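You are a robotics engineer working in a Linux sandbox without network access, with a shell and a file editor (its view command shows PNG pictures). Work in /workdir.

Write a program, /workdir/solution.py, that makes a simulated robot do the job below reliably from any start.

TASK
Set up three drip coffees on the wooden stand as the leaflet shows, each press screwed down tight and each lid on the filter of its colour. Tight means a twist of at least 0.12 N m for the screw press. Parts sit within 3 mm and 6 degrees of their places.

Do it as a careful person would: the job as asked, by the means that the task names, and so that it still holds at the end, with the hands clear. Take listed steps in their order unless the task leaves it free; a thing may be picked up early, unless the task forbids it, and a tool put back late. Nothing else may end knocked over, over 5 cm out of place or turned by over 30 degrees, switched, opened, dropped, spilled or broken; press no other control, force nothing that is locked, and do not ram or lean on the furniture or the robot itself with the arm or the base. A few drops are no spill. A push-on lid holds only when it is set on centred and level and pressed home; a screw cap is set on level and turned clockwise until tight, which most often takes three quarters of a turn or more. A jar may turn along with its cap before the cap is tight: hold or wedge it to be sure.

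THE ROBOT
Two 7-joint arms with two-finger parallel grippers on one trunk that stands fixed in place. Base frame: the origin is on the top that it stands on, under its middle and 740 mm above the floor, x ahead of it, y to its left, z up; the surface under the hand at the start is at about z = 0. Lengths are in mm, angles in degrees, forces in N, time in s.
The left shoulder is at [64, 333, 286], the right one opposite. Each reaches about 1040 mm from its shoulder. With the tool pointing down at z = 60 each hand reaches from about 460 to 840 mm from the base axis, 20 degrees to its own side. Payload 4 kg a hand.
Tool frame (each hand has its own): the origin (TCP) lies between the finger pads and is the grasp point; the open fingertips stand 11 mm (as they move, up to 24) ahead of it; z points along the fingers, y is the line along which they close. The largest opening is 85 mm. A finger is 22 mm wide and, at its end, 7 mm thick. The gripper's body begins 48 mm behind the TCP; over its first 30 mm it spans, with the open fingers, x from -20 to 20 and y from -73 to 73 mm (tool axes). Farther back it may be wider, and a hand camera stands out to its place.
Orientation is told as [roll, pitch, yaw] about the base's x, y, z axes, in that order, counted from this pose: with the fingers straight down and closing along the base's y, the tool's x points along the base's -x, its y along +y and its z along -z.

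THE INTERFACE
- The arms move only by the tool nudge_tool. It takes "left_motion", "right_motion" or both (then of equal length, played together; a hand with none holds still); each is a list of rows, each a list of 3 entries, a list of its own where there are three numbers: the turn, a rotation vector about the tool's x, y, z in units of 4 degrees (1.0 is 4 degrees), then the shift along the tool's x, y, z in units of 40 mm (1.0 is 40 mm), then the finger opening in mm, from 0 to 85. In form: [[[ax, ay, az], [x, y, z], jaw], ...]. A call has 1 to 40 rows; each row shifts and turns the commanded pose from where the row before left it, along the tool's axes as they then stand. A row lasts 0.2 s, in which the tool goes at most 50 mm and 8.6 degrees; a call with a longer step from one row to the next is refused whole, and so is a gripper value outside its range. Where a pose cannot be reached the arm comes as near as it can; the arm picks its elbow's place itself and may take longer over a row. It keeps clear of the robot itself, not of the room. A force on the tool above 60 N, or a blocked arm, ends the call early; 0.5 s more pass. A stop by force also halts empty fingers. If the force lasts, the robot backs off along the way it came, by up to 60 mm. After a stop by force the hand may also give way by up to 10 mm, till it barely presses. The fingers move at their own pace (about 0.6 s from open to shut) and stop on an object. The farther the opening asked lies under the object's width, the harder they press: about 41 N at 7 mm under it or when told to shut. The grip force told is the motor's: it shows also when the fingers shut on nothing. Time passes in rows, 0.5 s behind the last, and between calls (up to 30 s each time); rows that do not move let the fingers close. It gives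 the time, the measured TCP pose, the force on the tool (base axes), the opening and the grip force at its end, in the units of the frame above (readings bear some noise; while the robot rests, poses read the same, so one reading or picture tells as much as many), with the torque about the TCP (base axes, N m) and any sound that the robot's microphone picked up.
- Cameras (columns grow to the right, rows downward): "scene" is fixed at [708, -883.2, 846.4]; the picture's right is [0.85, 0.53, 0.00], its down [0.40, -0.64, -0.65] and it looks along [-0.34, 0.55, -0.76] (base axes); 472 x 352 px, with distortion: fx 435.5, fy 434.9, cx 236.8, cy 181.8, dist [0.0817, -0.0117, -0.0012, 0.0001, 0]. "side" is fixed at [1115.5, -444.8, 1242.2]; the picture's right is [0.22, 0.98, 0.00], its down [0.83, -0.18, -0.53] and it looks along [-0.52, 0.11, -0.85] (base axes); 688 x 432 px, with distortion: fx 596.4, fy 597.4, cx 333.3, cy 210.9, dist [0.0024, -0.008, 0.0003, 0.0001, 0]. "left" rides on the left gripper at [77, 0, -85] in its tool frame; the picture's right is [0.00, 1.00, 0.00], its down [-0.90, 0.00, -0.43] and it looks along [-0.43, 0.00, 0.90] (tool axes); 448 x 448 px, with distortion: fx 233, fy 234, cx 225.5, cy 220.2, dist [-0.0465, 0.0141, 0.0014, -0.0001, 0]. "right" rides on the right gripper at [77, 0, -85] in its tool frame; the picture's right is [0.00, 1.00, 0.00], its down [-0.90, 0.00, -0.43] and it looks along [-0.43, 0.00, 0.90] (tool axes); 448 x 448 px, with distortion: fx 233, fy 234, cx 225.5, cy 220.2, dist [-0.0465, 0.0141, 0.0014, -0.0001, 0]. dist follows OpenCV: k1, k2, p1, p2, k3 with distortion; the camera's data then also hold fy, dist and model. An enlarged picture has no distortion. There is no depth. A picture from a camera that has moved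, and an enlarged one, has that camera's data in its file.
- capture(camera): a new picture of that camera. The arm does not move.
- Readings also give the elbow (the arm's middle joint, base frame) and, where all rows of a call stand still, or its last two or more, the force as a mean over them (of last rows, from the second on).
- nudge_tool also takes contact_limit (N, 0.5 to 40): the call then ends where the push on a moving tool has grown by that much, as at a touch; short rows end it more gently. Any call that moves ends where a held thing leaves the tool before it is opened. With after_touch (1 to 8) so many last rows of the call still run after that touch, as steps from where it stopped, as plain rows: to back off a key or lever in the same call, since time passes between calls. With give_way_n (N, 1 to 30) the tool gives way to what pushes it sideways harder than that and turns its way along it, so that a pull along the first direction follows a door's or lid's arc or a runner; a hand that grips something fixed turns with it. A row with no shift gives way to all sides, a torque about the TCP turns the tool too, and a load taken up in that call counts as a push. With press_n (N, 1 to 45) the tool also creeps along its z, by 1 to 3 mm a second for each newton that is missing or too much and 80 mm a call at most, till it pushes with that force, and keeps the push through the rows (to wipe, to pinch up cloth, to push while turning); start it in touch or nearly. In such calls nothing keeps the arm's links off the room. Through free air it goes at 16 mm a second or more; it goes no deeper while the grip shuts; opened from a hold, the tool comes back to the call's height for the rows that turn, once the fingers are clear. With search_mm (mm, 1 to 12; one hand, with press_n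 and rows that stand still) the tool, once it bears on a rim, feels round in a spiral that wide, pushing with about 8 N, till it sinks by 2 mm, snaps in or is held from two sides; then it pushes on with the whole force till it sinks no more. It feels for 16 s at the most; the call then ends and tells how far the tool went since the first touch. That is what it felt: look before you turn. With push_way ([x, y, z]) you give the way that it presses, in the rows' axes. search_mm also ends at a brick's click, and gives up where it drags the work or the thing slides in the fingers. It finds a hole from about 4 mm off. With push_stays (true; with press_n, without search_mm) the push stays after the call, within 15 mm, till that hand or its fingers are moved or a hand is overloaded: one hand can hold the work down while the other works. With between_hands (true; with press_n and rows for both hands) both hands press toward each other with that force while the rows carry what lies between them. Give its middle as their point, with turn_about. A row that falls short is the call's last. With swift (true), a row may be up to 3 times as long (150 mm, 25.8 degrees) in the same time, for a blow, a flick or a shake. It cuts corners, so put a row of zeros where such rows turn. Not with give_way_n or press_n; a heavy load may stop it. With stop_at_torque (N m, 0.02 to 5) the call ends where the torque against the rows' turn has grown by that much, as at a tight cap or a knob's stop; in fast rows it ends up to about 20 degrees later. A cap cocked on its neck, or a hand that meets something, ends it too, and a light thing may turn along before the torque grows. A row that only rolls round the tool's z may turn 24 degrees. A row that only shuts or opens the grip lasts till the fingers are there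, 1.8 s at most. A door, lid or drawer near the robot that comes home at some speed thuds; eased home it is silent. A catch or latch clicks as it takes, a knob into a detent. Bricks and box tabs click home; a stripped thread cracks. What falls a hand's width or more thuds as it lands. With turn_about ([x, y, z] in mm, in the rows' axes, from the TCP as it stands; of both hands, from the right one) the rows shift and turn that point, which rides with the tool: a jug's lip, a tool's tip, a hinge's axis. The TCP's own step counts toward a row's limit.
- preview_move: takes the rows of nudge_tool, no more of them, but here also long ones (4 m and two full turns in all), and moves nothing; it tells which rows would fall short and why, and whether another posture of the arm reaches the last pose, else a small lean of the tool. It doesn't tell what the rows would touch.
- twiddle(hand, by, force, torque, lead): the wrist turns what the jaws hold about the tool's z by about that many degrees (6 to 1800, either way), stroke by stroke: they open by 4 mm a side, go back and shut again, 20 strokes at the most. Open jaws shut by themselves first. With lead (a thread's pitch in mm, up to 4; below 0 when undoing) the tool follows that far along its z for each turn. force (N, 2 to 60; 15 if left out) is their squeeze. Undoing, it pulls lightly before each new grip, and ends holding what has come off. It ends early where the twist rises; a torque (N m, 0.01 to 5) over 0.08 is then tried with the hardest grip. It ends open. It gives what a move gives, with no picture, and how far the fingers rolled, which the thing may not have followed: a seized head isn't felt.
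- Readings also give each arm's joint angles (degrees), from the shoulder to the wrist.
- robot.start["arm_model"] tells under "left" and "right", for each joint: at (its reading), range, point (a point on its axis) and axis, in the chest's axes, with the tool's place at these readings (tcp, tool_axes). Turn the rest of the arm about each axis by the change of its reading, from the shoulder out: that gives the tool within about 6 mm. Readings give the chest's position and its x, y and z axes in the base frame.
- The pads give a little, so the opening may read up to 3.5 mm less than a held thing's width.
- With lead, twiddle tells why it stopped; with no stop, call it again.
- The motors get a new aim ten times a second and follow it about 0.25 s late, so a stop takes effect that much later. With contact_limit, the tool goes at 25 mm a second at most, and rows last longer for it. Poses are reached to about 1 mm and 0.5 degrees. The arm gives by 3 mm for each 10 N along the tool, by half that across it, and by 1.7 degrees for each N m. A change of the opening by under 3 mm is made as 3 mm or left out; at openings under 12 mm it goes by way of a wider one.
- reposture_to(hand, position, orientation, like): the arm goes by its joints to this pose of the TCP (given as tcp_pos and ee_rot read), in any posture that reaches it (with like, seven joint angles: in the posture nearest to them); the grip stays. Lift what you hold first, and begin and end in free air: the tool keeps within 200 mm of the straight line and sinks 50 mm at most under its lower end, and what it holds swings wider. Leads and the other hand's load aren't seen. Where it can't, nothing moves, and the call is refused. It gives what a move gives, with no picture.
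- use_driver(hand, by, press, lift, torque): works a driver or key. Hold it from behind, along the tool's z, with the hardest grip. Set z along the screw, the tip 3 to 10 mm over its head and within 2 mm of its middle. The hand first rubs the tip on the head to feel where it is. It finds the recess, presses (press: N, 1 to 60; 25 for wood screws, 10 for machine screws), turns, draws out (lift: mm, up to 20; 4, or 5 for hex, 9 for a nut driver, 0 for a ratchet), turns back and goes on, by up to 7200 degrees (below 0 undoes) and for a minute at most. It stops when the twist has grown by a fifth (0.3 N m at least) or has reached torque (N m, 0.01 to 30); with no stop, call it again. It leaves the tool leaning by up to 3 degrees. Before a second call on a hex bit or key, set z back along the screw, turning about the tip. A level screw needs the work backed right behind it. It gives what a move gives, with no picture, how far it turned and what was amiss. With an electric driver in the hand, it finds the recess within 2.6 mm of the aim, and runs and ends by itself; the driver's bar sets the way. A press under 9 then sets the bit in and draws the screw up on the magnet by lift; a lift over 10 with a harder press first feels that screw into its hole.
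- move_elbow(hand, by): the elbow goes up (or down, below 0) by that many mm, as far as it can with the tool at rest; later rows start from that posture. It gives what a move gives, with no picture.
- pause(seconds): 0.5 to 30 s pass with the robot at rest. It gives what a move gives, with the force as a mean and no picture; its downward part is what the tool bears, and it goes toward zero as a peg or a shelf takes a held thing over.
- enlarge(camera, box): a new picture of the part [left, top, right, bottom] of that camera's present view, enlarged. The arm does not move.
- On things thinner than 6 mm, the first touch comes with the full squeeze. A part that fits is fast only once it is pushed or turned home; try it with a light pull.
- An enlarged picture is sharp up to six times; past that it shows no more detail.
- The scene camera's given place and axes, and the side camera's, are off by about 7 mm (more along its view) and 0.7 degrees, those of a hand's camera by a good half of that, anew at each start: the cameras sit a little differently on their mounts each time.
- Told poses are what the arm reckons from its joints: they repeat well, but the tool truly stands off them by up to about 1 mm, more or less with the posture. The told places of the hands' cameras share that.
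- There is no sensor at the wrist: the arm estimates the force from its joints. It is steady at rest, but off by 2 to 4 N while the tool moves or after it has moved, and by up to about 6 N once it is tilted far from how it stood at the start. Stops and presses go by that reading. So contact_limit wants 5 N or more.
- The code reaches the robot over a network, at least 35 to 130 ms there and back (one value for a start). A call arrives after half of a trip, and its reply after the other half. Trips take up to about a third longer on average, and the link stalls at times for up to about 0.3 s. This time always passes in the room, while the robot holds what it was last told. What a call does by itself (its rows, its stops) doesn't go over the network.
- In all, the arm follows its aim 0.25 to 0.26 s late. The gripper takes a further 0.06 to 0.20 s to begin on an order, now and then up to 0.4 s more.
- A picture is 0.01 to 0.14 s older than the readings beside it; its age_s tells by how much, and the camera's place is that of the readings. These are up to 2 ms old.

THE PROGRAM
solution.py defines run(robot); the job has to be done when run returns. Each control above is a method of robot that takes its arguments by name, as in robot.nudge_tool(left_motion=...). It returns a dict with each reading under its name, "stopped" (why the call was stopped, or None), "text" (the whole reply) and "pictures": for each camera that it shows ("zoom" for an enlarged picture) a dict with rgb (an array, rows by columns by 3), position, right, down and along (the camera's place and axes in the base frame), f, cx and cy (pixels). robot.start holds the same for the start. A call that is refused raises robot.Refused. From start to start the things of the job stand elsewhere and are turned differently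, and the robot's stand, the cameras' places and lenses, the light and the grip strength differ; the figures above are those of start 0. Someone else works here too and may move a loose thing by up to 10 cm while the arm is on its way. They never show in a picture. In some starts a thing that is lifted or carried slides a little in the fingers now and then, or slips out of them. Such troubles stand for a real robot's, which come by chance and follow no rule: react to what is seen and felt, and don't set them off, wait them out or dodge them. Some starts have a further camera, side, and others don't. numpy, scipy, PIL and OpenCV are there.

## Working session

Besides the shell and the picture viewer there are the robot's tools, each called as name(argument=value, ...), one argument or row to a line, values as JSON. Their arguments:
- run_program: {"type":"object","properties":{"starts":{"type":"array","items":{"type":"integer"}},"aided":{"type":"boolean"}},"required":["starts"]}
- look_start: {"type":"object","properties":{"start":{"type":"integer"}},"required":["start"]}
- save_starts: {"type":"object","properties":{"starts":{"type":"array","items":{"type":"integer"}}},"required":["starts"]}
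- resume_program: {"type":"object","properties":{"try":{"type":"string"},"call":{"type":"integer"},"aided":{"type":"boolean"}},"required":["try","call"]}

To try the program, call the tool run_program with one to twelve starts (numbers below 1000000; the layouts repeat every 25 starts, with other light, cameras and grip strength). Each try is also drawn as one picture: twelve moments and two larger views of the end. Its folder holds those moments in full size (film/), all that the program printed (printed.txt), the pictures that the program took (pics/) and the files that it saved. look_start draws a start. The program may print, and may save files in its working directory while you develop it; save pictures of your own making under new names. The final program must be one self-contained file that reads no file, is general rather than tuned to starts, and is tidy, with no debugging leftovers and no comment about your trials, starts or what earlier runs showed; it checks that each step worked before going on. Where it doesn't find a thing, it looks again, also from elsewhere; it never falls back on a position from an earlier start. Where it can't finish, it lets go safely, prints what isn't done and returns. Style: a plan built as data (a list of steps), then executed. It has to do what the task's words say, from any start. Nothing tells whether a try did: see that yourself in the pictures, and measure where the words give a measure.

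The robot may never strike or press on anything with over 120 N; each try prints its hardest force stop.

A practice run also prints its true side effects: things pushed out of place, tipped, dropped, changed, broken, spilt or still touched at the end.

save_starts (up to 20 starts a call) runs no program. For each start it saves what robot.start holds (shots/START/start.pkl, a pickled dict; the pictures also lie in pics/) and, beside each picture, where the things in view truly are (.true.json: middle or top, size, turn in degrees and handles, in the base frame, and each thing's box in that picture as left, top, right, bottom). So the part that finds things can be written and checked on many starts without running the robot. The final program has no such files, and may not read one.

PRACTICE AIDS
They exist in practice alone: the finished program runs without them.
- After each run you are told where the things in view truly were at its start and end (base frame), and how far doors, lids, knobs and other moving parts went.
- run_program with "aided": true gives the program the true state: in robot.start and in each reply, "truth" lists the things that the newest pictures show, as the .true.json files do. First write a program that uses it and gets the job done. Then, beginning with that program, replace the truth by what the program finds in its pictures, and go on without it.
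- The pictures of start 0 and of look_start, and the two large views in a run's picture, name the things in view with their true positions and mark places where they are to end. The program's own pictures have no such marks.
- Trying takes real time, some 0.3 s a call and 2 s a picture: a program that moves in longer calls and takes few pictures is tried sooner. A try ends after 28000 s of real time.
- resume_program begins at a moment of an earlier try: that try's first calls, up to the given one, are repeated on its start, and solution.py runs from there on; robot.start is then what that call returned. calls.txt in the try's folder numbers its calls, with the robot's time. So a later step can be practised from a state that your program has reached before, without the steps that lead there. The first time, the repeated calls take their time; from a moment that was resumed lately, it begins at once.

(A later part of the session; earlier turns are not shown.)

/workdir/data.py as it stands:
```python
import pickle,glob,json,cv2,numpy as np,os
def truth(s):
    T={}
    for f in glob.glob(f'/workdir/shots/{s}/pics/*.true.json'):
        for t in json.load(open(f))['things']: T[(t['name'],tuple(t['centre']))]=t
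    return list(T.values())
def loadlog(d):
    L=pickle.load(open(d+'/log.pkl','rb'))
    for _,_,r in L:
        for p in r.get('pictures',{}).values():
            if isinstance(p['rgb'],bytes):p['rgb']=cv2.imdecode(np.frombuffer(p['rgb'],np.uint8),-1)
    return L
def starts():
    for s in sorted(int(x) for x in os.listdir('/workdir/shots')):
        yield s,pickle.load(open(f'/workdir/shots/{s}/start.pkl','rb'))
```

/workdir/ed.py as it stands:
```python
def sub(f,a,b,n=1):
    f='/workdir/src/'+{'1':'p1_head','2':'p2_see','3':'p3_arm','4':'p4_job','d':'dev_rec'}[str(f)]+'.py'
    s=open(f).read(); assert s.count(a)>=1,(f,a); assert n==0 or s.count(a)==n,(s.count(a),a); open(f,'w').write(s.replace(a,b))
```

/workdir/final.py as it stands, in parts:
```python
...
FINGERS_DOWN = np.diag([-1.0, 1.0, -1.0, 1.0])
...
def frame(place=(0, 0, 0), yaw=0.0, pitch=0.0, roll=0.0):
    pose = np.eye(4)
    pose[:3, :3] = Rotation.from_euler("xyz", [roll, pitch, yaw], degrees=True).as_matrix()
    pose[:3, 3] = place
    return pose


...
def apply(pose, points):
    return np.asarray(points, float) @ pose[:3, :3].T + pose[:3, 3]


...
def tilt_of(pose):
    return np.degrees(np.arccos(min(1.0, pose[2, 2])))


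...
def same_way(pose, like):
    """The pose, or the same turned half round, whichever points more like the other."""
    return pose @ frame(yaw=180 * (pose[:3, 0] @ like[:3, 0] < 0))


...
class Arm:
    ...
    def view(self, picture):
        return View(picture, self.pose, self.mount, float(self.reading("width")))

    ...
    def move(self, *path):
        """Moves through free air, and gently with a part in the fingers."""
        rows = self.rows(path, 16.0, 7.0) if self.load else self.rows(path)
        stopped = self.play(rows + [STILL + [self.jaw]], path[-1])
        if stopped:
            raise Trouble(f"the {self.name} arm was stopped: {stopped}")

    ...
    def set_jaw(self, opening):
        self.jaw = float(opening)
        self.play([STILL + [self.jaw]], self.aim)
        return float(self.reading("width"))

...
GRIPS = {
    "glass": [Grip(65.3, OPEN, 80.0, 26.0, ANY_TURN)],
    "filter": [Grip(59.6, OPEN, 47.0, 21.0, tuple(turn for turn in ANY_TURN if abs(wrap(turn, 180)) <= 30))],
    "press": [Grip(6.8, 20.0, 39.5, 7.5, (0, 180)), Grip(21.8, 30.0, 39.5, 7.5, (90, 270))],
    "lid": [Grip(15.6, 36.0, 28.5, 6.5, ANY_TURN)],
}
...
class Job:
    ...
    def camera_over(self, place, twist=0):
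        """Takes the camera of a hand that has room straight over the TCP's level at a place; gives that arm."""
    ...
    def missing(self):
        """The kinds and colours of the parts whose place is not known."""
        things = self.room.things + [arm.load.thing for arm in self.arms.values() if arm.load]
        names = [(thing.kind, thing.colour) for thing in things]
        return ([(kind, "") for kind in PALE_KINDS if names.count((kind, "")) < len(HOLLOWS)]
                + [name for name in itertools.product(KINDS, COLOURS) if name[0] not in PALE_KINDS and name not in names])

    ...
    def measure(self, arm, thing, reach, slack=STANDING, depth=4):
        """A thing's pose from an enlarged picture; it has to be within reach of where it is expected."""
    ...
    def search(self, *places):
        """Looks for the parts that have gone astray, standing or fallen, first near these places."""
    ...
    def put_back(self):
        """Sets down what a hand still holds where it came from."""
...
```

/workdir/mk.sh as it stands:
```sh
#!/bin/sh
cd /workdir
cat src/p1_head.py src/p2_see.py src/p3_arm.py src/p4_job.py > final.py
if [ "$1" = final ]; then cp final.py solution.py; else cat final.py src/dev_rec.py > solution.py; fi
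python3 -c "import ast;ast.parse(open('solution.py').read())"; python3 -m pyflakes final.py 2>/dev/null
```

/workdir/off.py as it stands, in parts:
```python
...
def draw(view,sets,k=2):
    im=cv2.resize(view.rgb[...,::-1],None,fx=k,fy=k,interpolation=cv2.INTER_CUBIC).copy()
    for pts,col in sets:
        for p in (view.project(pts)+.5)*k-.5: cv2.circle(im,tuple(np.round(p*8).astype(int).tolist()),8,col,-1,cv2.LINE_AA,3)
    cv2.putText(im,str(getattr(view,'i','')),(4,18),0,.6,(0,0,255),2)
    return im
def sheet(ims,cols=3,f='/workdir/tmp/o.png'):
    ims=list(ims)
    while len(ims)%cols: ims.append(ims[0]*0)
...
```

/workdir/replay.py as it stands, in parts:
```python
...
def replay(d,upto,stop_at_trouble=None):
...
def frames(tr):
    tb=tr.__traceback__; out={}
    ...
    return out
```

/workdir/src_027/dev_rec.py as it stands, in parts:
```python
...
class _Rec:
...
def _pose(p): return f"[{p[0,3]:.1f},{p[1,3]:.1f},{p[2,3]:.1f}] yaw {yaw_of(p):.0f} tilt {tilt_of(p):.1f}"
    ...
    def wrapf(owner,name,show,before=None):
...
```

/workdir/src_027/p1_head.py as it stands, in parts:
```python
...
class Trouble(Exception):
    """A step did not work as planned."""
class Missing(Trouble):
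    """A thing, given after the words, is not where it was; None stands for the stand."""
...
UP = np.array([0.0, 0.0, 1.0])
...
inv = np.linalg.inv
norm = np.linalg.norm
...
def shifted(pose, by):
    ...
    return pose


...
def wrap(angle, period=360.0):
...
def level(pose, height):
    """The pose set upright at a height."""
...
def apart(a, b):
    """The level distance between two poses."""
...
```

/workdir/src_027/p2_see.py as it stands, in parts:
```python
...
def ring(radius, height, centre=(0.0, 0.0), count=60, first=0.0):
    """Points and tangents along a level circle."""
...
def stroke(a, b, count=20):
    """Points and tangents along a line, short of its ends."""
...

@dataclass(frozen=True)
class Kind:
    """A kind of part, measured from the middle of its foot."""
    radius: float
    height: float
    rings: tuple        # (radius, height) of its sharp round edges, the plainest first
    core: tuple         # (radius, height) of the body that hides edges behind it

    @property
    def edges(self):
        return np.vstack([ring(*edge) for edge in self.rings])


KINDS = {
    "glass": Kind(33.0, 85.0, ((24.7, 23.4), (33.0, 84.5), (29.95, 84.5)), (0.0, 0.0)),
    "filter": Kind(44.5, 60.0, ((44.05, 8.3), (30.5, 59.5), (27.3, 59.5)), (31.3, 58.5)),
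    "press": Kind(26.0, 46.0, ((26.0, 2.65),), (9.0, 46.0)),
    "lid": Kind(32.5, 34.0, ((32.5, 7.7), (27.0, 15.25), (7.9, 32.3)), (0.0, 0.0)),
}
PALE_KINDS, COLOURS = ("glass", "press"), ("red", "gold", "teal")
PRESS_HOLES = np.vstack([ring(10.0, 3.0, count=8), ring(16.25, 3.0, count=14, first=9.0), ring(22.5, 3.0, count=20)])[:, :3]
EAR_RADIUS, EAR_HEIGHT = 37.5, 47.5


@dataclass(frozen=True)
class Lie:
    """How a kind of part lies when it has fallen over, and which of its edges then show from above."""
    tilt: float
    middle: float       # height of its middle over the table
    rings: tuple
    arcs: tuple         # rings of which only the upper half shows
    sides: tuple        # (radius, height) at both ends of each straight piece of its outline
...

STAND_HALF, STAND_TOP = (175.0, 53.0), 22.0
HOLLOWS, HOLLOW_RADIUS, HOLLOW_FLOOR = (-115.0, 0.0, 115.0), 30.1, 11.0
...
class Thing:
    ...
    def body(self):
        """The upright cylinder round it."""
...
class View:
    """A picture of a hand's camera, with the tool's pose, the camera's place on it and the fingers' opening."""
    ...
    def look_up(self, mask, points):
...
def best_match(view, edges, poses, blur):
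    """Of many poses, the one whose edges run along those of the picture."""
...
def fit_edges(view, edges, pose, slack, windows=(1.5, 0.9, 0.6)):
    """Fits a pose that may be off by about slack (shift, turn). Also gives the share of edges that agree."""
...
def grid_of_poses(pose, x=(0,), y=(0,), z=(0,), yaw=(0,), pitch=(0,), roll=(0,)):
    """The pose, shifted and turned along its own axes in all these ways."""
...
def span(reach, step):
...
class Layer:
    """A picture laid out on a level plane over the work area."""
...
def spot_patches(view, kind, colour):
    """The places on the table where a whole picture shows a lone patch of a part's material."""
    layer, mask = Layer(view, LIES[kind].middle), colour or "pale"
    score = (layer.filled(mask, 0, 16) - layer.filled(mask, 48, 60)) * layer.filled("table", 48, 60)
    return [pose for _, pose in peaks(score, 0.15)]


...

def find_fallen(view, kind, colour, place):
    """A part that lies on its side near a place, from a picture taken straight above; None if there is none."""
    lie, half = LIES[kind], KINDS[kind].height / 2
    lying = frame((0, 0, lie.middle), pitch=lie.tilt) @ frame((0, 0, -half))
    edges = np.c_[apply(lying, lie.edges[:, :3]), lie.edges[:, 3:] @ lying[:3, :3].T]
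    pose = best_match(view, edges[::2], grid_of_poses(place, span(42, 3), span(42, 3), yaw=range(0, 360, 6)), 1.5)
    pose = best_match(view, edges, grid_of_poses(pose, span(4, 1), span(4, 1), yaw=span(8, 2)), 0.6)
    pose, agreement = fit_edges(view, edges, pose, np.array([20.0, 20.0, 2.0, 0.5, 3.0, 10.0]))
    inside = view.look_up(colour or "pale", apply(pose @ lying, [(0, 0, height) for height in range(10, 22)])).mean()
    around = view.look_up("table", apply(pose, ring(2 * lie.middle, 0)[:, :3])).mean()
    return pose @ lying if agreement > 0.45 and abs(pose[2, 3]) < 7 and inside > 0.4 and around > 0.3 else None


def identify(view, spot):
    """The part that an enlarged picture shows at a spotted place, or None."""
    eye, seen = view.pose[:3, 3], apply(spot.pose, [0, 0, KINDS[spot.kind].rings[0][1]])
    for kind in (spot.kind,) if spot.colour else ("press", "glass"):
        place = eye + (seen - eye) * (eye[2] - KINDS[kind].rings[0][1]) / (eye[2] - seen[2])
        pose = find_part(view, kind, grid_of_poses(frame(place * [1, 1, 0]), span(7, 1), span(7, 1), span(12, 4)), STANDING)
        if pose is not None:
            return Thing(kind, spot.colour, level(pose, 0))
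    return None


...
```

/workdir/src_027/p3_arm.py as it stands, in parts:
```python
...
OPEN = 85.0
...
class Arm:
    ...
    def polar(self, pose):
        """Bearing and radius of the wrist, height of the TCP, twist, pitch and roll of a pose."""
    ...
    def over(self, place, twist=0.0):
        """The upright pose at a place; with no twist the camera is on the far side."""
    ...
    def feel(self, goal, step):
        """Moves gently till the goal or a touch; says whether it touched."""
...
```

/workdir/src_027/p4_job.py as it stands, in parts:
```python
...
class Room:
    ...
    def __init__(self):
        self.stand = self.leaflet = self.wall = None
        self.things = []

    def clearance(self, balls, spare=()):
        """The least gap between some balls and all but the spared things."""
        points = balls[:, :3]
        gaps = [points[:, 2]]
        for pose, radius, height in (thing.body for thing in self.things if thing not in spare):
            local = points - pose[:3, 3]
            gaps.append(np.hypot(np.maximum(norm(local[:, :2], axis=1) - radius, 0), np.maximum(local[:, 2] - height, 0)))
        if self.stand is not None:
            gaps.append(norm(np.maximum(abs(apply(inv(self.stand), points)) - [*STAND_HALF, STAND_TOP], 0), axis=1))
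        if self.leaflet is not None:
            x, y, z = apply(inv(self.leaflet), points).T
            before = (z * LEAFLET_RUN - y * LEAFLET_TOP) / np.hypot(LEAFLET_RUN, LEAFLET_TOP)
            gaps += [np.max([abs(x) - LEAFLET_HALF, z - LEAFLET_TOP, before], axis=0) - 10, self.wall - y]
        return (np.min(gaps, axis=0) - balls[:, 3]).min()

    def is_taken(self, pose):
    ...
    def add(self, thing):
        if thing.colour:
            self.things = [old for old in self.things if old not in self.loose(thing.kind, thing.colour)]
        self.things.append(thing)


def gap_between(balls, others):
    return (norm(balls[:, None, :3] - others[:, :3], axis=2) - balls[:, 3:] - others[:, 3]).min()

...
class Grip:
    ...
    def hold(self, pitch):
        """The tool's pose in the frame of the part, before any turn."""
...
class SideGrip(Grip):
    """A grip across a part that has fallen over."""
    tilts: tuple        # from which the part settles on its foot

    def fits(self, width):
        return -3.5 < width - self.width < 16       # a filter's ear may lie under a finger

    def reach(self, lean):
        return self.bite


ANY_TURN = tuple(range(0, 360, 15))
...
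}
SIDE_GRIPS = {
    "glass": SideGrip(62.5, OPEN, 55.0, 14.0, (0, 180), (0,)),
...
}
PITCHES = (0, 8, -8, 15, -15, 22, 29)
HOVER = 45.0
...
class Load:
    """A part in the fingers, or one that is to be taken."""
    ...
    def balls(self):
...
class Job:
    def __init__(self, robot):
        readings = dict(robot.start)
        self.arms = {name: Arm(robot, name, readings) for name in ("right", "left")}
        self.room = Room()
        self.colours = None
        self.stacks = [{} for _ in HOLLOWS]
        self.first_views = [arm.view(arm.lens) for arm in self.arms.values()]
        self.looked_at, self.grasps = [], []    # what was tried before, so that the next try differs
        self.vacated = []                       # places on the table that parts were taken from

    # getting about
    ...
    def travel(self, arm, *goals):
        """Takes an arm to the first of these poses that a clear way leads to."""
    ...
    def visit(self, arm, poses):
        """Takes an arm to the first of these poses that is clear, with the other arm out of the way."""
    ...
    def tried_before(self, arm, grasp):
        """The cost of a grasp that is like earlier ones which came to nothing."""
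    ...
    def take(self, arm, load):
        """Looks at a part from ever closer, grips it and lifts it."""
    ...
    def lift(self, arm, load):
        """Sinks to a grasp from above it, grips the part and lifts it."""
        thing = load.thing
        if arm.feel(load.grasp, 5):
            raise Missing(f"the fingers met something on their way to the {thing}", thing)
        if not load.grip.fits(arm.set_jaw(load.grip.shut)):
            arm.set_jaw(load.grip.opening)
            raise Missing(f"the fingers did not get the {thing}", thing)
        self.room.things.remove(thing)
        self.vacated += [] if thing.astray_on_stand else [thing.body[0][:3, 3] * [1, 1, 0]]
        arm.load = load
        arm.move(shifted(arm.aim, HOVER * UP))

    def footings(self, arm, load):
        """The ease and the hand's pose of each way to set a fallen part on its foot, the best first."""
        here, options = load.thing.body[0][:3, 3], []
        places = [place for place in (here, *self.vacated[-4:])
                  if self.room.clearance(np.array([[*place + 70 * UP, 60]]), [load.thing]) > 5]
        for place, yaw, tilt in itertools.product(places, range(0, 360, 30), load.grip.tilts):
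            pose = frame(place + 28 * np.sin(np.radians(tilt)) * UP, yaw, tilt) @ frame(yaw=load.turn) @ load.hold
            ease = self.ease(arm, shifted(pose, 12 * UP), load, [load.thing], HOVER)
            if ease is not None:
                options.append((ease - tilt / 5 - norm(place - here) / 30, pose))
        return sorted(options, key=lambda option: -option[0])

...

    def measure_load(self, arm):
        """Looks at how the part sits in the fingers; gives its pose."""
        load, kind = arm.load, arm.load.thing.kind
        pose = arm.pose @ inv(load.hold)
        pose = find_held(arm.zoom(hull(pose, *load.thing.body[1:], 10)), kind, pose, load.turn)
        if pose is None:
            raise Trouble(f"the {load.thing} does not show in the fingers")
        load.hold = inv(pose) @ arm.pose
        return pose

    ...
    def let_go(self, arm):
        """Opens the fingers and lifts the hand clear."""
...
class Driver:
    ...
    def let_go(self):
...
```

```bash
cd /workdir && python3 - <<'E'
from ed import sub
s=open('src/p2_see.py').read()
a=s.index('@dataclass(frozen=True)\nclass Lie:'); b=s.index('STAND_HALF, STAND_TOP =')
s=s[:a]+'''@dataclass(frozen=True)
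class Lie:
    """A way in which a part lies when it has fallen over, and which of its edges then show from above."""
    tilt: float
    middle: float       # height of its middle over the table
    rings: tuple
    arcs: tuple = ()    # rings of which only the upper half shows
    sides: tuple = ()   # (radius, height) at both ends of each straight piece of its outline

    @property
    def edges(self):
        return np.vstack([ring(*edge, count=40) for edge in self.rings]
                         + [ring(*edge, count=40)[11:30] for edge in self.arcs]
                         + [stroke((0, side * a[0], a[1]), (0, side * b[0], b[1])) for a, b in self.sides for side in (-1, 1)])


FILTER_SIDE = ((26.2, 0.3),), ((42.9, 6.1), (43.8, 9.2), (30.2, 60.4)), (((30.4, 12), (30.5, 45)),)
LIES = {
    "glass": [Lie(86.0, 30.0, ((32.0, 85.3),), ((25.0, 24.3), (23.6, 9.5), (25.8, 0.0)), (((26.0, 0), (33.1, 85)),))],
    "filter": [Lie(105.0, 37.0, *FILTER_SIDE), Lie(92.0, 43.5, *FILTER_SIDE), Lie(180.0, 30.0, ((44.3, 6.3), (27.5, 0.0)))],
    "press": [Lie(112.0, 16.0, ((26.0, 0.0),), ((26.0, 3.0),), (((5.8, 10), (5.8, 30)),))],
    "lid": [Lie(136.0, 18.0, ((32.8, 6.4), (26.6, 1.0), (23.3, -0.5)))],
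}


def lying(kind, tilt, middle):
    """The pose of a tilted part whose middle is at this height over the origin."""
    return frame((0, 0, middle), pitch=tilt) @ frame((0, 0, -KINDS[kind].height / 2))


'''+s[b:]
a=s.index('def find_fallen('); b=s.index('def identify(')
s=s[:a]+'''def find_fallen(view, kind, colour, place):
    """A part that has fallen over near a place, from a picture taken straight above; None if there is none."""
    fits = [(0.45, None)]
    for lie in LIES[kind]:
        part = lying(kind, lie.tilt, lie.middle)
        edges = np.c_[apply(part, lie.edges[:, :3]), lie.edges[:, 3:] @ part[:3, :3].T]
        pose = best_match(view, edges[::2], grid_of_poses(place, span(42, 3), span(42, 3), yaw=range(0, 360, 6)), 1.5)
        pose = best_match(view, edges, grid_of_poses(pose, span(4, 1), span(4, 1), yaw=span(8, 2)), 0.6)
        pose, agreement = fit_edges(view, edges, pose, np.array([20.0, 20.0, 2.0, 0.5, 3.0, 10.0]))
        inside = view.look_up(colour or "pale", apply(pose @ part, [(0, 0, height) for height in range(10, 22)])).mean()
        around = view.look_up("table", apply(pose, ring(2 * lie.middle, 0)[:, :3])).mean()
        if abs(pose[2, 3]) < 7 and inside > 0.4 and around > 0.3:
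            fits.append((agreement, pose @ part))
    return max(fits, key=lambda fit: fit[0])[1]


'''+s[b:]
s=s.replace('Layer(view, LIES[kind].middle)','Layer(view, LIES[kind][0].middle)')
open('src/p2_see.py','w').write(s)
sub(4,'LIES[kind].middle','LIES[kind][0].middle')
E
./mk.sh; cat > tmp/fallen3.py <<'E'
import sys,time,pickle,os,re; sys.path.insert(0,'/workdir')
from off import *
import final
np.set_printoptions(precision=1,suppress=True)
fe=final.fit_edges; last=[]
def spy(*a,**k):
    r=fe(*a,**k); last.append((r,a[1])); return r
final.fit_edges=spy; ims=[]; neg=[]
for d,i,k,P,t,va in pickle.load(open(sys.argv[2] if len(sys.argv)>2 else 'tmp/fallen2.pkl','rb')):
    if k!=sys.argv[1]: continue
    v=View(*va); v.i=i; last.clear()
    c='' if k in PALE_KINDS else t['name'].split()[0] if t else max(COLOURS,key=lambda c:v.masks[c].mean())
    p=find_fallen(v,k,c,frame((*P,0)))
    (Q,a),e=max(last,key=lambda l:l[0][1])
    if t or p is not None:
        print(d[4:],i,k,t and (t['centre'],t['tilt']),[round(l[0][1],2) for l in last],None if p is None else (apply(p,[0,0,KINDS[k].height/2]),round(tilt_of(p))))
        ims.append(cv2.resize(draw(v,[(apply(Q,e[:,:3]),(0,0,255))],1),(400,400)))
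    else: neg.append(round(float(a),2))
print('negatives',sorted(neg)[-12:],len(neg))
if ims: sheet(ims[:12],4)
E
python3 tmp/fallen3.py filter
```

```text
start26 133 filter ([127.0, -179.0, 44.0], 90) [np.float64(0.31), np.float64(0.71), np.float64(0.22)] (array([ 127.3, -179.2,   44.2]), 90)
start26 313 filter ([127.0, -179.0, 44.0], 90) [np.float64(0.42), np.float64(0.23), np.float64(0.24)] None
start26 896 filter ([127.0, -179.0, 44.0], 90) [np.float64(0.25), np.float64(0.63), np.float64(0.28)] (array([ 127.1, -178.6,   43.9]), 91)
start26 1380 filter ([127.0, -179.0, 44.0], 90) [np.float64(0.42), np.float64(0.62), np.float64(0.28)] (array([ 127.3, -178.8,   43.3]), 90)
start26 1402 filter ([127.0, -179.0, 44.0], 90) [np.float64(0.23), np.float64(0.26), np.float64(0.18)] None
start26 2203 filter ([339.0, 189.0, 30.0], 180) [np.float64(0.18), np.float64(0.27), np.float64(0.34)] None
start26 2295 filter ([339.0, 189.0, 30.0], 180) [np.float64(0.18), np.float64(0.23), np.float64(0.36)] None
start26 2356 filter ([339.0, 189.0, 30.0], 180) [np.float64(0.21), np.float64(0.13), np.float64(0.32)] None
start26 4117 filter ([339.0, 189.0, 30.0], 180) [np.float64(0.32), np.float64(0.3), np.float64(0.46)] (array([337.6, 189.6,  30. ]), 178)
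start2 420 filter ([134.0, 38.0, 37.0], 105) [np.float64(0.83), np.float64(0.39), np.float64(0.25)] (array([134. ,  37.8,  37.1]), 105)
start2 456 filter ([134.0, 38.0, 37.0], 105) [np.float64(0.65), np.float64(0.26), np.float64(0.24)] (array([132.6,  37.2,  37.2]), 105)
start2 515 filter ([134.0, 38.0, 37.0], 105) [np.float64(0.76), np.float64(0.21), np.float64(0.19)] (array([133.9,  38.1,  37.3]), 105)
start8 152 filter ([443.0, 65.0, 37.0], 105) [np.float64(0.93), np.float64(0.59), np.float64(0.19)] (array([443.2,  65.1,  36.9]), 105)
start8 422 filter ([181.0, 135.0, 37.0], 105) [np.float64(0.77), np.float64(0.36), np.float64(0.22)] (array([181. , 134.8,  36. ]), 105)
start6 147 filter ([354.0, -319.0, 37.0], 105) [np.float64(0.85), np.float64(0.28), np.float64(0.18)] (array([ 354.7, -318.7,   37. ]), 105)
start6 284 filter ([238.0, 44.0, 37.0], 105) [np.float64(0.91), np.float64(0.45), np.float64(0.11)] (array([237.9,  44.3,  36.7]), 105)
start6 394 filter ([236.0, 54.0, 37.0], 105) [np.float64(0.74), np.float64(0.34), np.float64(0.28)] (array([236.1,  54.2,  37.3]), 105)
negatives [0.19, 0.2, 0.2, 0.2, 0.21, 0.23, 0.23, 0.23, 0.23, 0.26, 0.28, 0.3] 15
```

View /workdir/tmp/o.png

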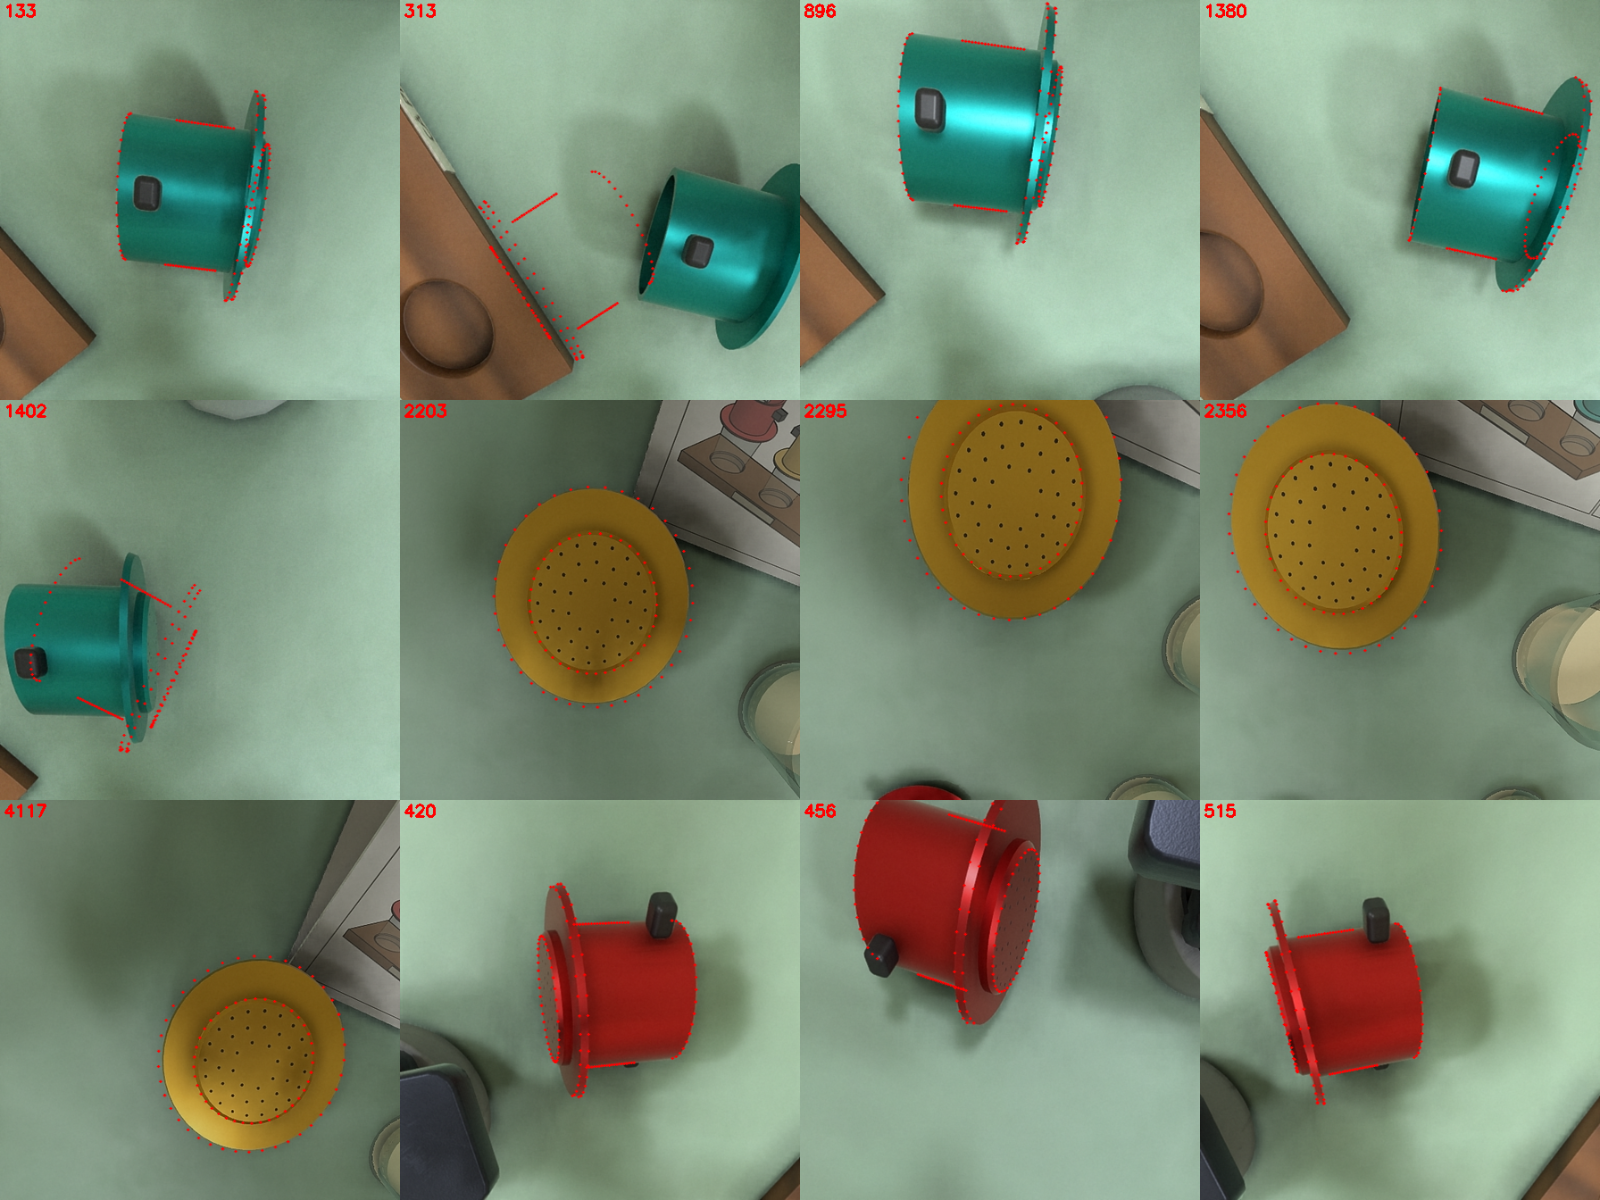

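```bash
cd /workdir && python3 - <<'E'
import sys,pickle; sys.path.insert(0,'/workdir')
from off import *
D=[(View(*va),t) for d,i,k,P,t,va in pickle.load(open('tmp/fallen2.pkl','rb')) if t and t['tilt']==180]
for r0,z0 in((43,7),(26.5,0)):
    out=[]
    for v,t in D:
        P=frame((*t['centre'][:2],0))@lying('filter',180,30)
        best=max(((fit_edges(v,ring(r,z0),P,np.array([20,20,.01,.01,.01,.01]))[1],r) for r in np.arange(r0-2,r0+2,.2)))
        out.append(np.round(best,2))
    print(r0,out)
E
```

```text
43 [array([ 1. , 43.2]), array([ 0.75, 43.2 ]), array([ 0.93, 43.2 ]), array([ 1. , 43.2])]
26.5 [array([ 0.97, 26.3 ]), array([ 0.92, 26.5 ]), array([ 1. , 26.5]), array([ 0.98, 26.3 ])]
```

```bash
cd /workdir && python3 - <<'E'
from ed import sub
sub(2,'((44.3, 6.3), (27.5, 0.0))','((43.0, 7.0), (26.3, 0.0))')
sub(4,'''    """A grip across a part that has fallen over."""
    tilts: tuple        # from which the part settles on its foot
''','''    """A grip across a part that has fallen over."""
    pitches: tuple      # of the fingers, from the part's axis
''')
s=open('src/p4_job.py').read()
a=s.index('SIDE_GRIPS = {'); b=s.index('PITCHES = (0, 8')
s=s[:a]+'''FROM_ABOVE = (0, 180, 12, -12, 168, 192)
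SIDE_GRIPS = {
    "glass": [SideGrip(62.5, OPEN, 55.0, 14.0, FROM_ABOVE, range(35, 116, 10))],
    "filter": [SideGrip(58.5, OPEN, 25.0, 10.0, FROM_ABOVE, range(45, 76, 10)),
               SideGrip(58.5, OPEN, 31.0, 10.0, FROM_ABOVE, range(85, 106, 10)),
               SideGrip(54.5, 72.0, 2.0, 2.0, ANY_TURN[::2], (170, 180))],
    "press": [SideGrip(51.0, 72.0, 1.5, 8.0, FROM_ABOVE, range(55, 146, 10))],
    "lid": [SideGrip(63.5, OPEN, 7.0, 8.0, FROM_ABOVE, range(75, 166, 10))],
}
RIGHTING_TILTS = {"glass": (0, 10), "filter": (0, 15, 30), "press": (25, 40), "lid": (25, 40)}    # a part settles from these
'''+s[b:]
a=s.index('    def footings(self, arm, load):'); b=s.index('    def measure_load(self, arm):')
s=s[:a]+'''    def side_grasps(self, arm, thing, spare):
        """The ease and the load of each grasp by which a hand gets at a fallen part."""
        for grip in SIDE_GRIPS[thing.kind]:
            for turn, pitch in itertools.product(grip.turns, grip.pitches):
                load = Load(thing, grip, frame(yaw=turn) @ grip.hold(pitch if 90 < turn < 270 else -pitch), 0)
                ease = self.ease(arm, load.grasp, load, spare, HOVER)
                if ease is not None:
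                    yield ease - abs(wrap(turn, 180)) / 2, load

'''+s[b:]
E
sed -n '/^class Load/,/^# ---/p' src/p4_job.py | head -5
```

```text
class Load:
    """A part in the fingers, or one that is to be taken."""
    thing: Thing
    grip: Grip
    hold: np.ndarray    # the tool in the frame of the part
```

```bash
cd /workdir && python3 - <<'E'
from ed import sub
s=open('src/p4_job.py').read()
a=s.index('SIDE_GRIPS = {'); b=s.index('PITCHES = (0, 8')
s=s[:a]+'''FROM_ABOVE = (0, 12, -12, 180, 168, 192)
SIDE_GRIPS = {
    "glass": [SideGrip(62.5, OPEN, 55.0, 14.0, FROM_ABOVE, range(35, 116, 10))],
    "filter": [SideGrip(58.5, OPEN, 25.0, 10.0, FROM_ABOVE, range(45, 76, 10)),
               SideGrip(58.5, OPEN, 31.0, 10.0, FROM_ABOVE, range(85, 106, 10)),
               SideGrip(54.5, 72.0, 2.0, 2.0, ANY_TURN[::3], (170, 180))],
    "press": [SideGrip(51.0, 72.0, 1.5, 8.0, FROM_ABOVE, range(55, 146, 10))],
    "lid": [SideGrip(63.5, OPEN, 7.0, 8.0, FROM_ABOVE, range(75, 166, 10))],
}
SETTLING_TILTS = {"glass": (0, 10), "filter": (0, 15, 30), "press": (25, 40), "lid": (25, 40)}
'''+s[b:]
a=s.index('    def footings(self, arm, load):'); b=s.index('    def measure_load(self, arm):')
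s=s[:a]+'''    def free_places(self, arm, thing):
        """Places with room for a fallen part: its own, and some handy ones between those where parts have stood."""
        here, spots = thing.body[0][:3, 3], np.array(self.room.spots)
        places = np.vstack([here, *(spots[:, None] + spots) / 2])
        room = np.minimum(self.room.distances(places, [thing]), norm(places, axis=1) - 80)
        cost = abs(norm((places - arm.shoulder)[:, :2], axis=1) - 480) / 5 + norm(places - here, axis=1) / 20
        return [places[k] for k in (0, *np.argsort(cost - np.minimum(room, 110))[:32:8]) if room[k] > 55]

    def landings(self, arm, thing):
        """Yields merits and poses for a fallen part: on its foot or, less good, lying where it is easy to take."""
        kind = thing.kind
        lie, grip = LIES[kind][0], SIDE_GRIPS[kind][0]
        again = Load(thing, grip, grip.hold(45 - lie.tilt), 0)
        for place, yaw in itertools.product(self.free_places(arm, thing), range(0, 360, 30)):
            for tilt in SETTLING_TILTS[kind]:
                pose = frame(place + 28 * np.sin(np.radians(tilt)) * UP, yaw, tilt)
                yield -tilt / 5 - apart(pose, thing.pose) / 30, pose
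            ease = self.ease(arm, frame(place, yaw) @ lying(kind, lie.tilt, lie.middle) @ again.hold, again, [thing], HOVER)
            if ease is not None:
                yield ease - 60, frame(place, yaw) @ lying(kind, min(tilt_of(thing.pose), lie.tilt + 25), lie.middle)

    def side_grasps(self, arm, thing):
        """Yields the merits and loads of the grasps by which a hand gets at a fallen part."""
        for grip in SIDE_GRIPS[thing.kind]:
            for turn, pitch in itertools.product(grip.turns, grip.pitches):
                half = frame(yaw=180 * round(turn / 180))
                load = Load(thing, grip, half @ grip.hold(-pitch * half[0, 0]), wrap(turn, 180))
                ease = self.ease(arm, load.grasp, load, [thing], HOVER)
                if ease is not None:
                    yield ease - abs(load.turn) / 2 - self.tried_before(arm, load.grasp), load

    def choose_side_grasp(self, thing):
        """The best hand and grasp for a fallen part, and the hand's poses for setting it down, the best first."""
        options = []
        for arm in self.arms.values():
            landings = list(self.landings(arm, thing))
            for (taking, load), (merit, pose) in itertools.product(self.side_grasps(arm, thing), landings):
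                ease = self.ease(arm, shifted(pose @ load.hold, 12 * UP), load, [thing], HOVER)
                if ease is not None:
                    options.append((taking + merit + ease, arm, load, pose @ load.hold))
        if not options:
            raise Trouble(f"no hand gets at the fallen {thing}")
        options.sort(key=lambda option: -option[0])
        _, arm, load, _ = options[0]
        self.grasps.append((arm, load.grasp))
        return arm, load, [option[3] for option in options if option[2] is load]

    def stand_up(self, thing):
        """Takes a fallen part across its axis, turns it in the air and sets it on its foot."""
        arm, load, ends = self.choose_side_grasp(thing)
        arm.jaw = load.grip.opening
        self.visit(arm, [shifted(load.grasp, (HOVER + rise) * UP) for rise in (20, 50, 80)])
        self.lift(arm, load)
        self.travel(arm, *(shifted(pose, 35 * UP) for pose in ends[:8]))
        arm.feel(shifted(arm.aim, -43 * UP), 3)
        pose = arm.pose @ inv(load.hold)
        thing.pose = pose if tilt_of(pose) > 60 else level(pose, 0)
        self.let_go(arm)
        if thing.fallen:
            raise Missing(f"the {thing} had to be laid down elsewhere first", thing)

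'''+s[b:]
open('src/p4_job.py','w').write(s)
sub(4,'''        self.vacated += [] if thing.astray_on_stand else [thing.body[0][:3, 3] * [1, 1, 0]]
''','')
sub(4,'''        self.vacated = []                       # places on the table that parts were taken from
''','')
sub(4,'''        self.things = []

    def clearance(self, balls, spare=()):
        """The least gap between some balls and all but the spared things."""
        points = balls[:, :3]
        gaps = [points[:, 2]]
''','''        self.things = []
        self.spots = []     # where parts have been seen, so surely over the table

    def distances(self, points, spare=()):
        """How far some points are from all but the spared things."""
        gaps = [np.full(len(points), np.inf)]
''')
sub(4,'''        return (np.min(gaps, axis=0) - balls[:, 3]).min()
''','''        return np.min(gaps, axis=0)

    def clearance(self, balls, spare=()):
        """The least gap between some balls and the table or all but the spared things."""
        return (np.minimum(self.distances(balls[:, :3], spare), balls[:, 2]) - balls[:, 3]).min()
''')
sub(4,'''        self.things.append(thing)


def gap_between''','''        self.things.append(thing)
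        self.spots.append(thing.pose[:3, 3] * [1, 1, 0])


def gap_between''')
E
./mk.sh; cat > tmp/su.py <<'E'
import sys,time; sys.path.insert(0,'/workdir'); sys.path.insert(0,'/workdir/tmp')
from why import *
def stop(self,thing): raise F.Trouble('stop here')
su=F.Job.stand_up; F.Job.stand_up=stop
job,tr=replay(sys.argv[1],9999,'stop here')
thing=frames(tr)['stop']['thing']; t=time.time()
arm,load,ends=job.choose_side_grasp(thing)
print(time.time()-t,arm.name,load.grip.height,load.turn,arm.polar(load.grasp),len(ends),job.free_places(arm,thing))
for e in ends[:4]: print(arm.polar(e),(e@F.inv(load.hold))[:3,3],F.tilt_of(e@F.inv(load.hold)))
E
python3 tmp/su.py 027_start51 & python3 tmp/su.py 027_start62 > tmp/su62.txt; wait; cat tmp/su62.txt
```

```text
set filter 2 in place: the right arm was stopped: stopped in row 18 (right hand): the held thing left the tool; the commanded pose is now the measured one
stopped at 207 trouble
1.890061378479004 right 31.0 12.0 [  78.  690.   46. -143.   20.   17.] 29 [array([161., 213.,   0.]), array([184., 119.,   0.]), array([172., 191.,   0.]), array([378.,  30.,   0.]), array([420., -22.,   0.])]
[ 51. 582.  46. -51. -55.   0.] [184. 119.  14.] 29.99999999999998
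[ 56. 632.  46. -56. -55.   0.] [172. 191.  14.] 29.99999999999998
[ 24. 581.  46. -54. -55.   0.] [378.  30.  14.] 29.999999999999964
[ 51. 513.  46. -81. -55.   0.] [172. 191.  14.] 29.999999999999964
set press 3 in place: the right arm was stopped: stopped in row 4 (right hand): the held thing left the tool; the commanded pose is now the measured one
stopped at 608 trouble
3.205352544784546 right 1.5 12.0 [-21. 670.  31. -78. -39. -14.] 55 [array([ 788., -406.,    0.]), array([ 530., -138.,    0.]), array([252., 109.,   0.]), array([ 541., -194.,    0.]), array([414.,   1.,   0.])]
[-16. 593.  29.  46.  35.   0.] [ 788. -406.   18.] 39.99999999999999
[  7. 642.  29. -67.  35.   0.] [ 788. -406.   18.] 39.99999999999999
[  2. 569.  29. -32.  35.   0.] [ 788. -406.   18.] 40.00000000000001
[-20. 678.  29.  80.  35.   0.] [ 788. -406.   18.] 39.99999999999999
```

```bash
cd /workdir && cat > exp_lay.py <<'E'

# ---- experiment: lay parts down, forget them, find them, stand them up
import random
def lay(job, kind, tilt):
    if any(a.load for a in job.arms.values()): job.put_back()
    things=[t for t in job.room.things if t.kind==kind and not t.fallen]
    side=kind in('glass','filter'); grip=SIDE_GRIPS[kind][0] if side else GRIPS[kind][0]
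    best=[]; random.shuffle(things)
    for thing in things:
      for arm in job.arms.values():
        for p in ((-45,45,-55,55) if side else (-29,29)):
            hold=grip.hold(p)
            turns=[(job.ease(arm,Load(thing,grip,hold,turn).grasp,Load(thing,grip,hold,turn),[thing],45),turn) for turn in GRIPS[kind][0].turns]
            turns=[t for t in turns if t[0] is not None]
            if not turns: continue
            e,turn=max(turns); load=Load(thing,grip,hold,turn)
            for yaw in range(0,360,30):
                z=LIES[kind][0].middle+(3 if side else 35)
                goal=frame((*thing.pose[:2,3],z),yaw,-np.sign(p)*tilt)@frame((0,0,-KINDS[kind].height/2))@hold
                g=job.ease(arm,goal,load,[thing],45)
                if g is not None: best.append((e+g+random.uniform(0,25),arm,load,goal))
      if best: break
    if not best: return
    _,arm,load,goal=max(best,key=lambda b:b[0]); thing=load.thing
    arm.jaw=OPEN
    job.visit(arm,[arm.over(thing.pose[:3,3]+170*UP,t) for t in (0,45,-45)])
    thing.pose=level(same_way(job.measure(arm,thing,12)[1],thing.pose),0)
    arm.jaw=grip.opening
    job.visit(arm,[shifted(load.grasp,r*UP) for r in(65,95,125)]); job.lift(arm,load)
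    job.travel(arm,shifted(goal,40*UP)); arm.feel(goal,5)
    arm.set_jaw(OPEN); arm.load=None
    arm.move(shifted(arm.aim,100*UP))
    job.search(arm.pose[:3,3])
def invert(job):
    for thing in [t for t in job.room.things if t.fallen and t.kind=='filter' and tilt_of(t.pose)<120]:
        best=[]
        for arm in job.arms.values():
            for e,load in job.side_grasps(arm,thing):
                if load.grip.height!=31 or abs(tilt_of(load.hold@FINGERS_DOWN)-105)>1: continue
                for yaw in range(0,360,30):
                    goal=frame(thing.body[0][:3,3],yaw)@lying('filter',158,48)@load.hold
                    g=job.ease(arm,goal,load,[thing],45)
                    if g is not None: best.append((e+g,arm,load,goal))
        if not best: return
        _,arm,load,goal=max(best,key=lambda b:b[0]); arm.jaw=OPEN
        job.visit(arm,[shifted(load.grasp,r*UP) for r in(65,95,125)]); job.lift(arm,load)
        job.travel(arm,shifted(goal,40*UP)); arm.feel(goal,5)
        arm.set_jaw(OPEN); arm.load=None
        arm.move(arm.aim@frame((0,0,-70))); arm.move(shifted(arm.aim,60*UP))
        job.search(goal[:3,3])
def again(job):
    for t in [t for t in job.room.things if t.fallen]:
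        was=round(tilt_of(t.pose)); job.stand_up(t)
        arm=job.camera_over(t.pose[:3,3]+170*UP); t.pose=level(job.measure(arm,t,12)[1],0)
        print('  stood up',t,was)
    if job.missing(): print('missing',job.missing()); job.missing=lambda:[]
L=[('filter',100),('press',88),('lid',103),('glass',86),('filter',101),('lid',103),('press',88)]
PLAN=PLAN[:3]+[st for i,a in enumerate(L) for st in [('lay '+a[0],i,lay,a)]+[('invert',i,invert,())]*(a[1]==101)+[('again',i+10,again,())]]
TRIES=4
E
python3 - <<'E'
from ed import sub
sub('d','''wrapf(Job,'measure_seat\'''','''wrapf(Job,'stand_up',None,lambda a:f"{a[1]} {_pose(a[1].pose)}")
    wrapf(Job,'measure_seat\'''')
E
./mk.sh; cat final.py exp_lay.py src/dev_rec.py > solution.py; python3 -m pyflakes solution.py
```

```text
python3.13: No module named pyflakes
```

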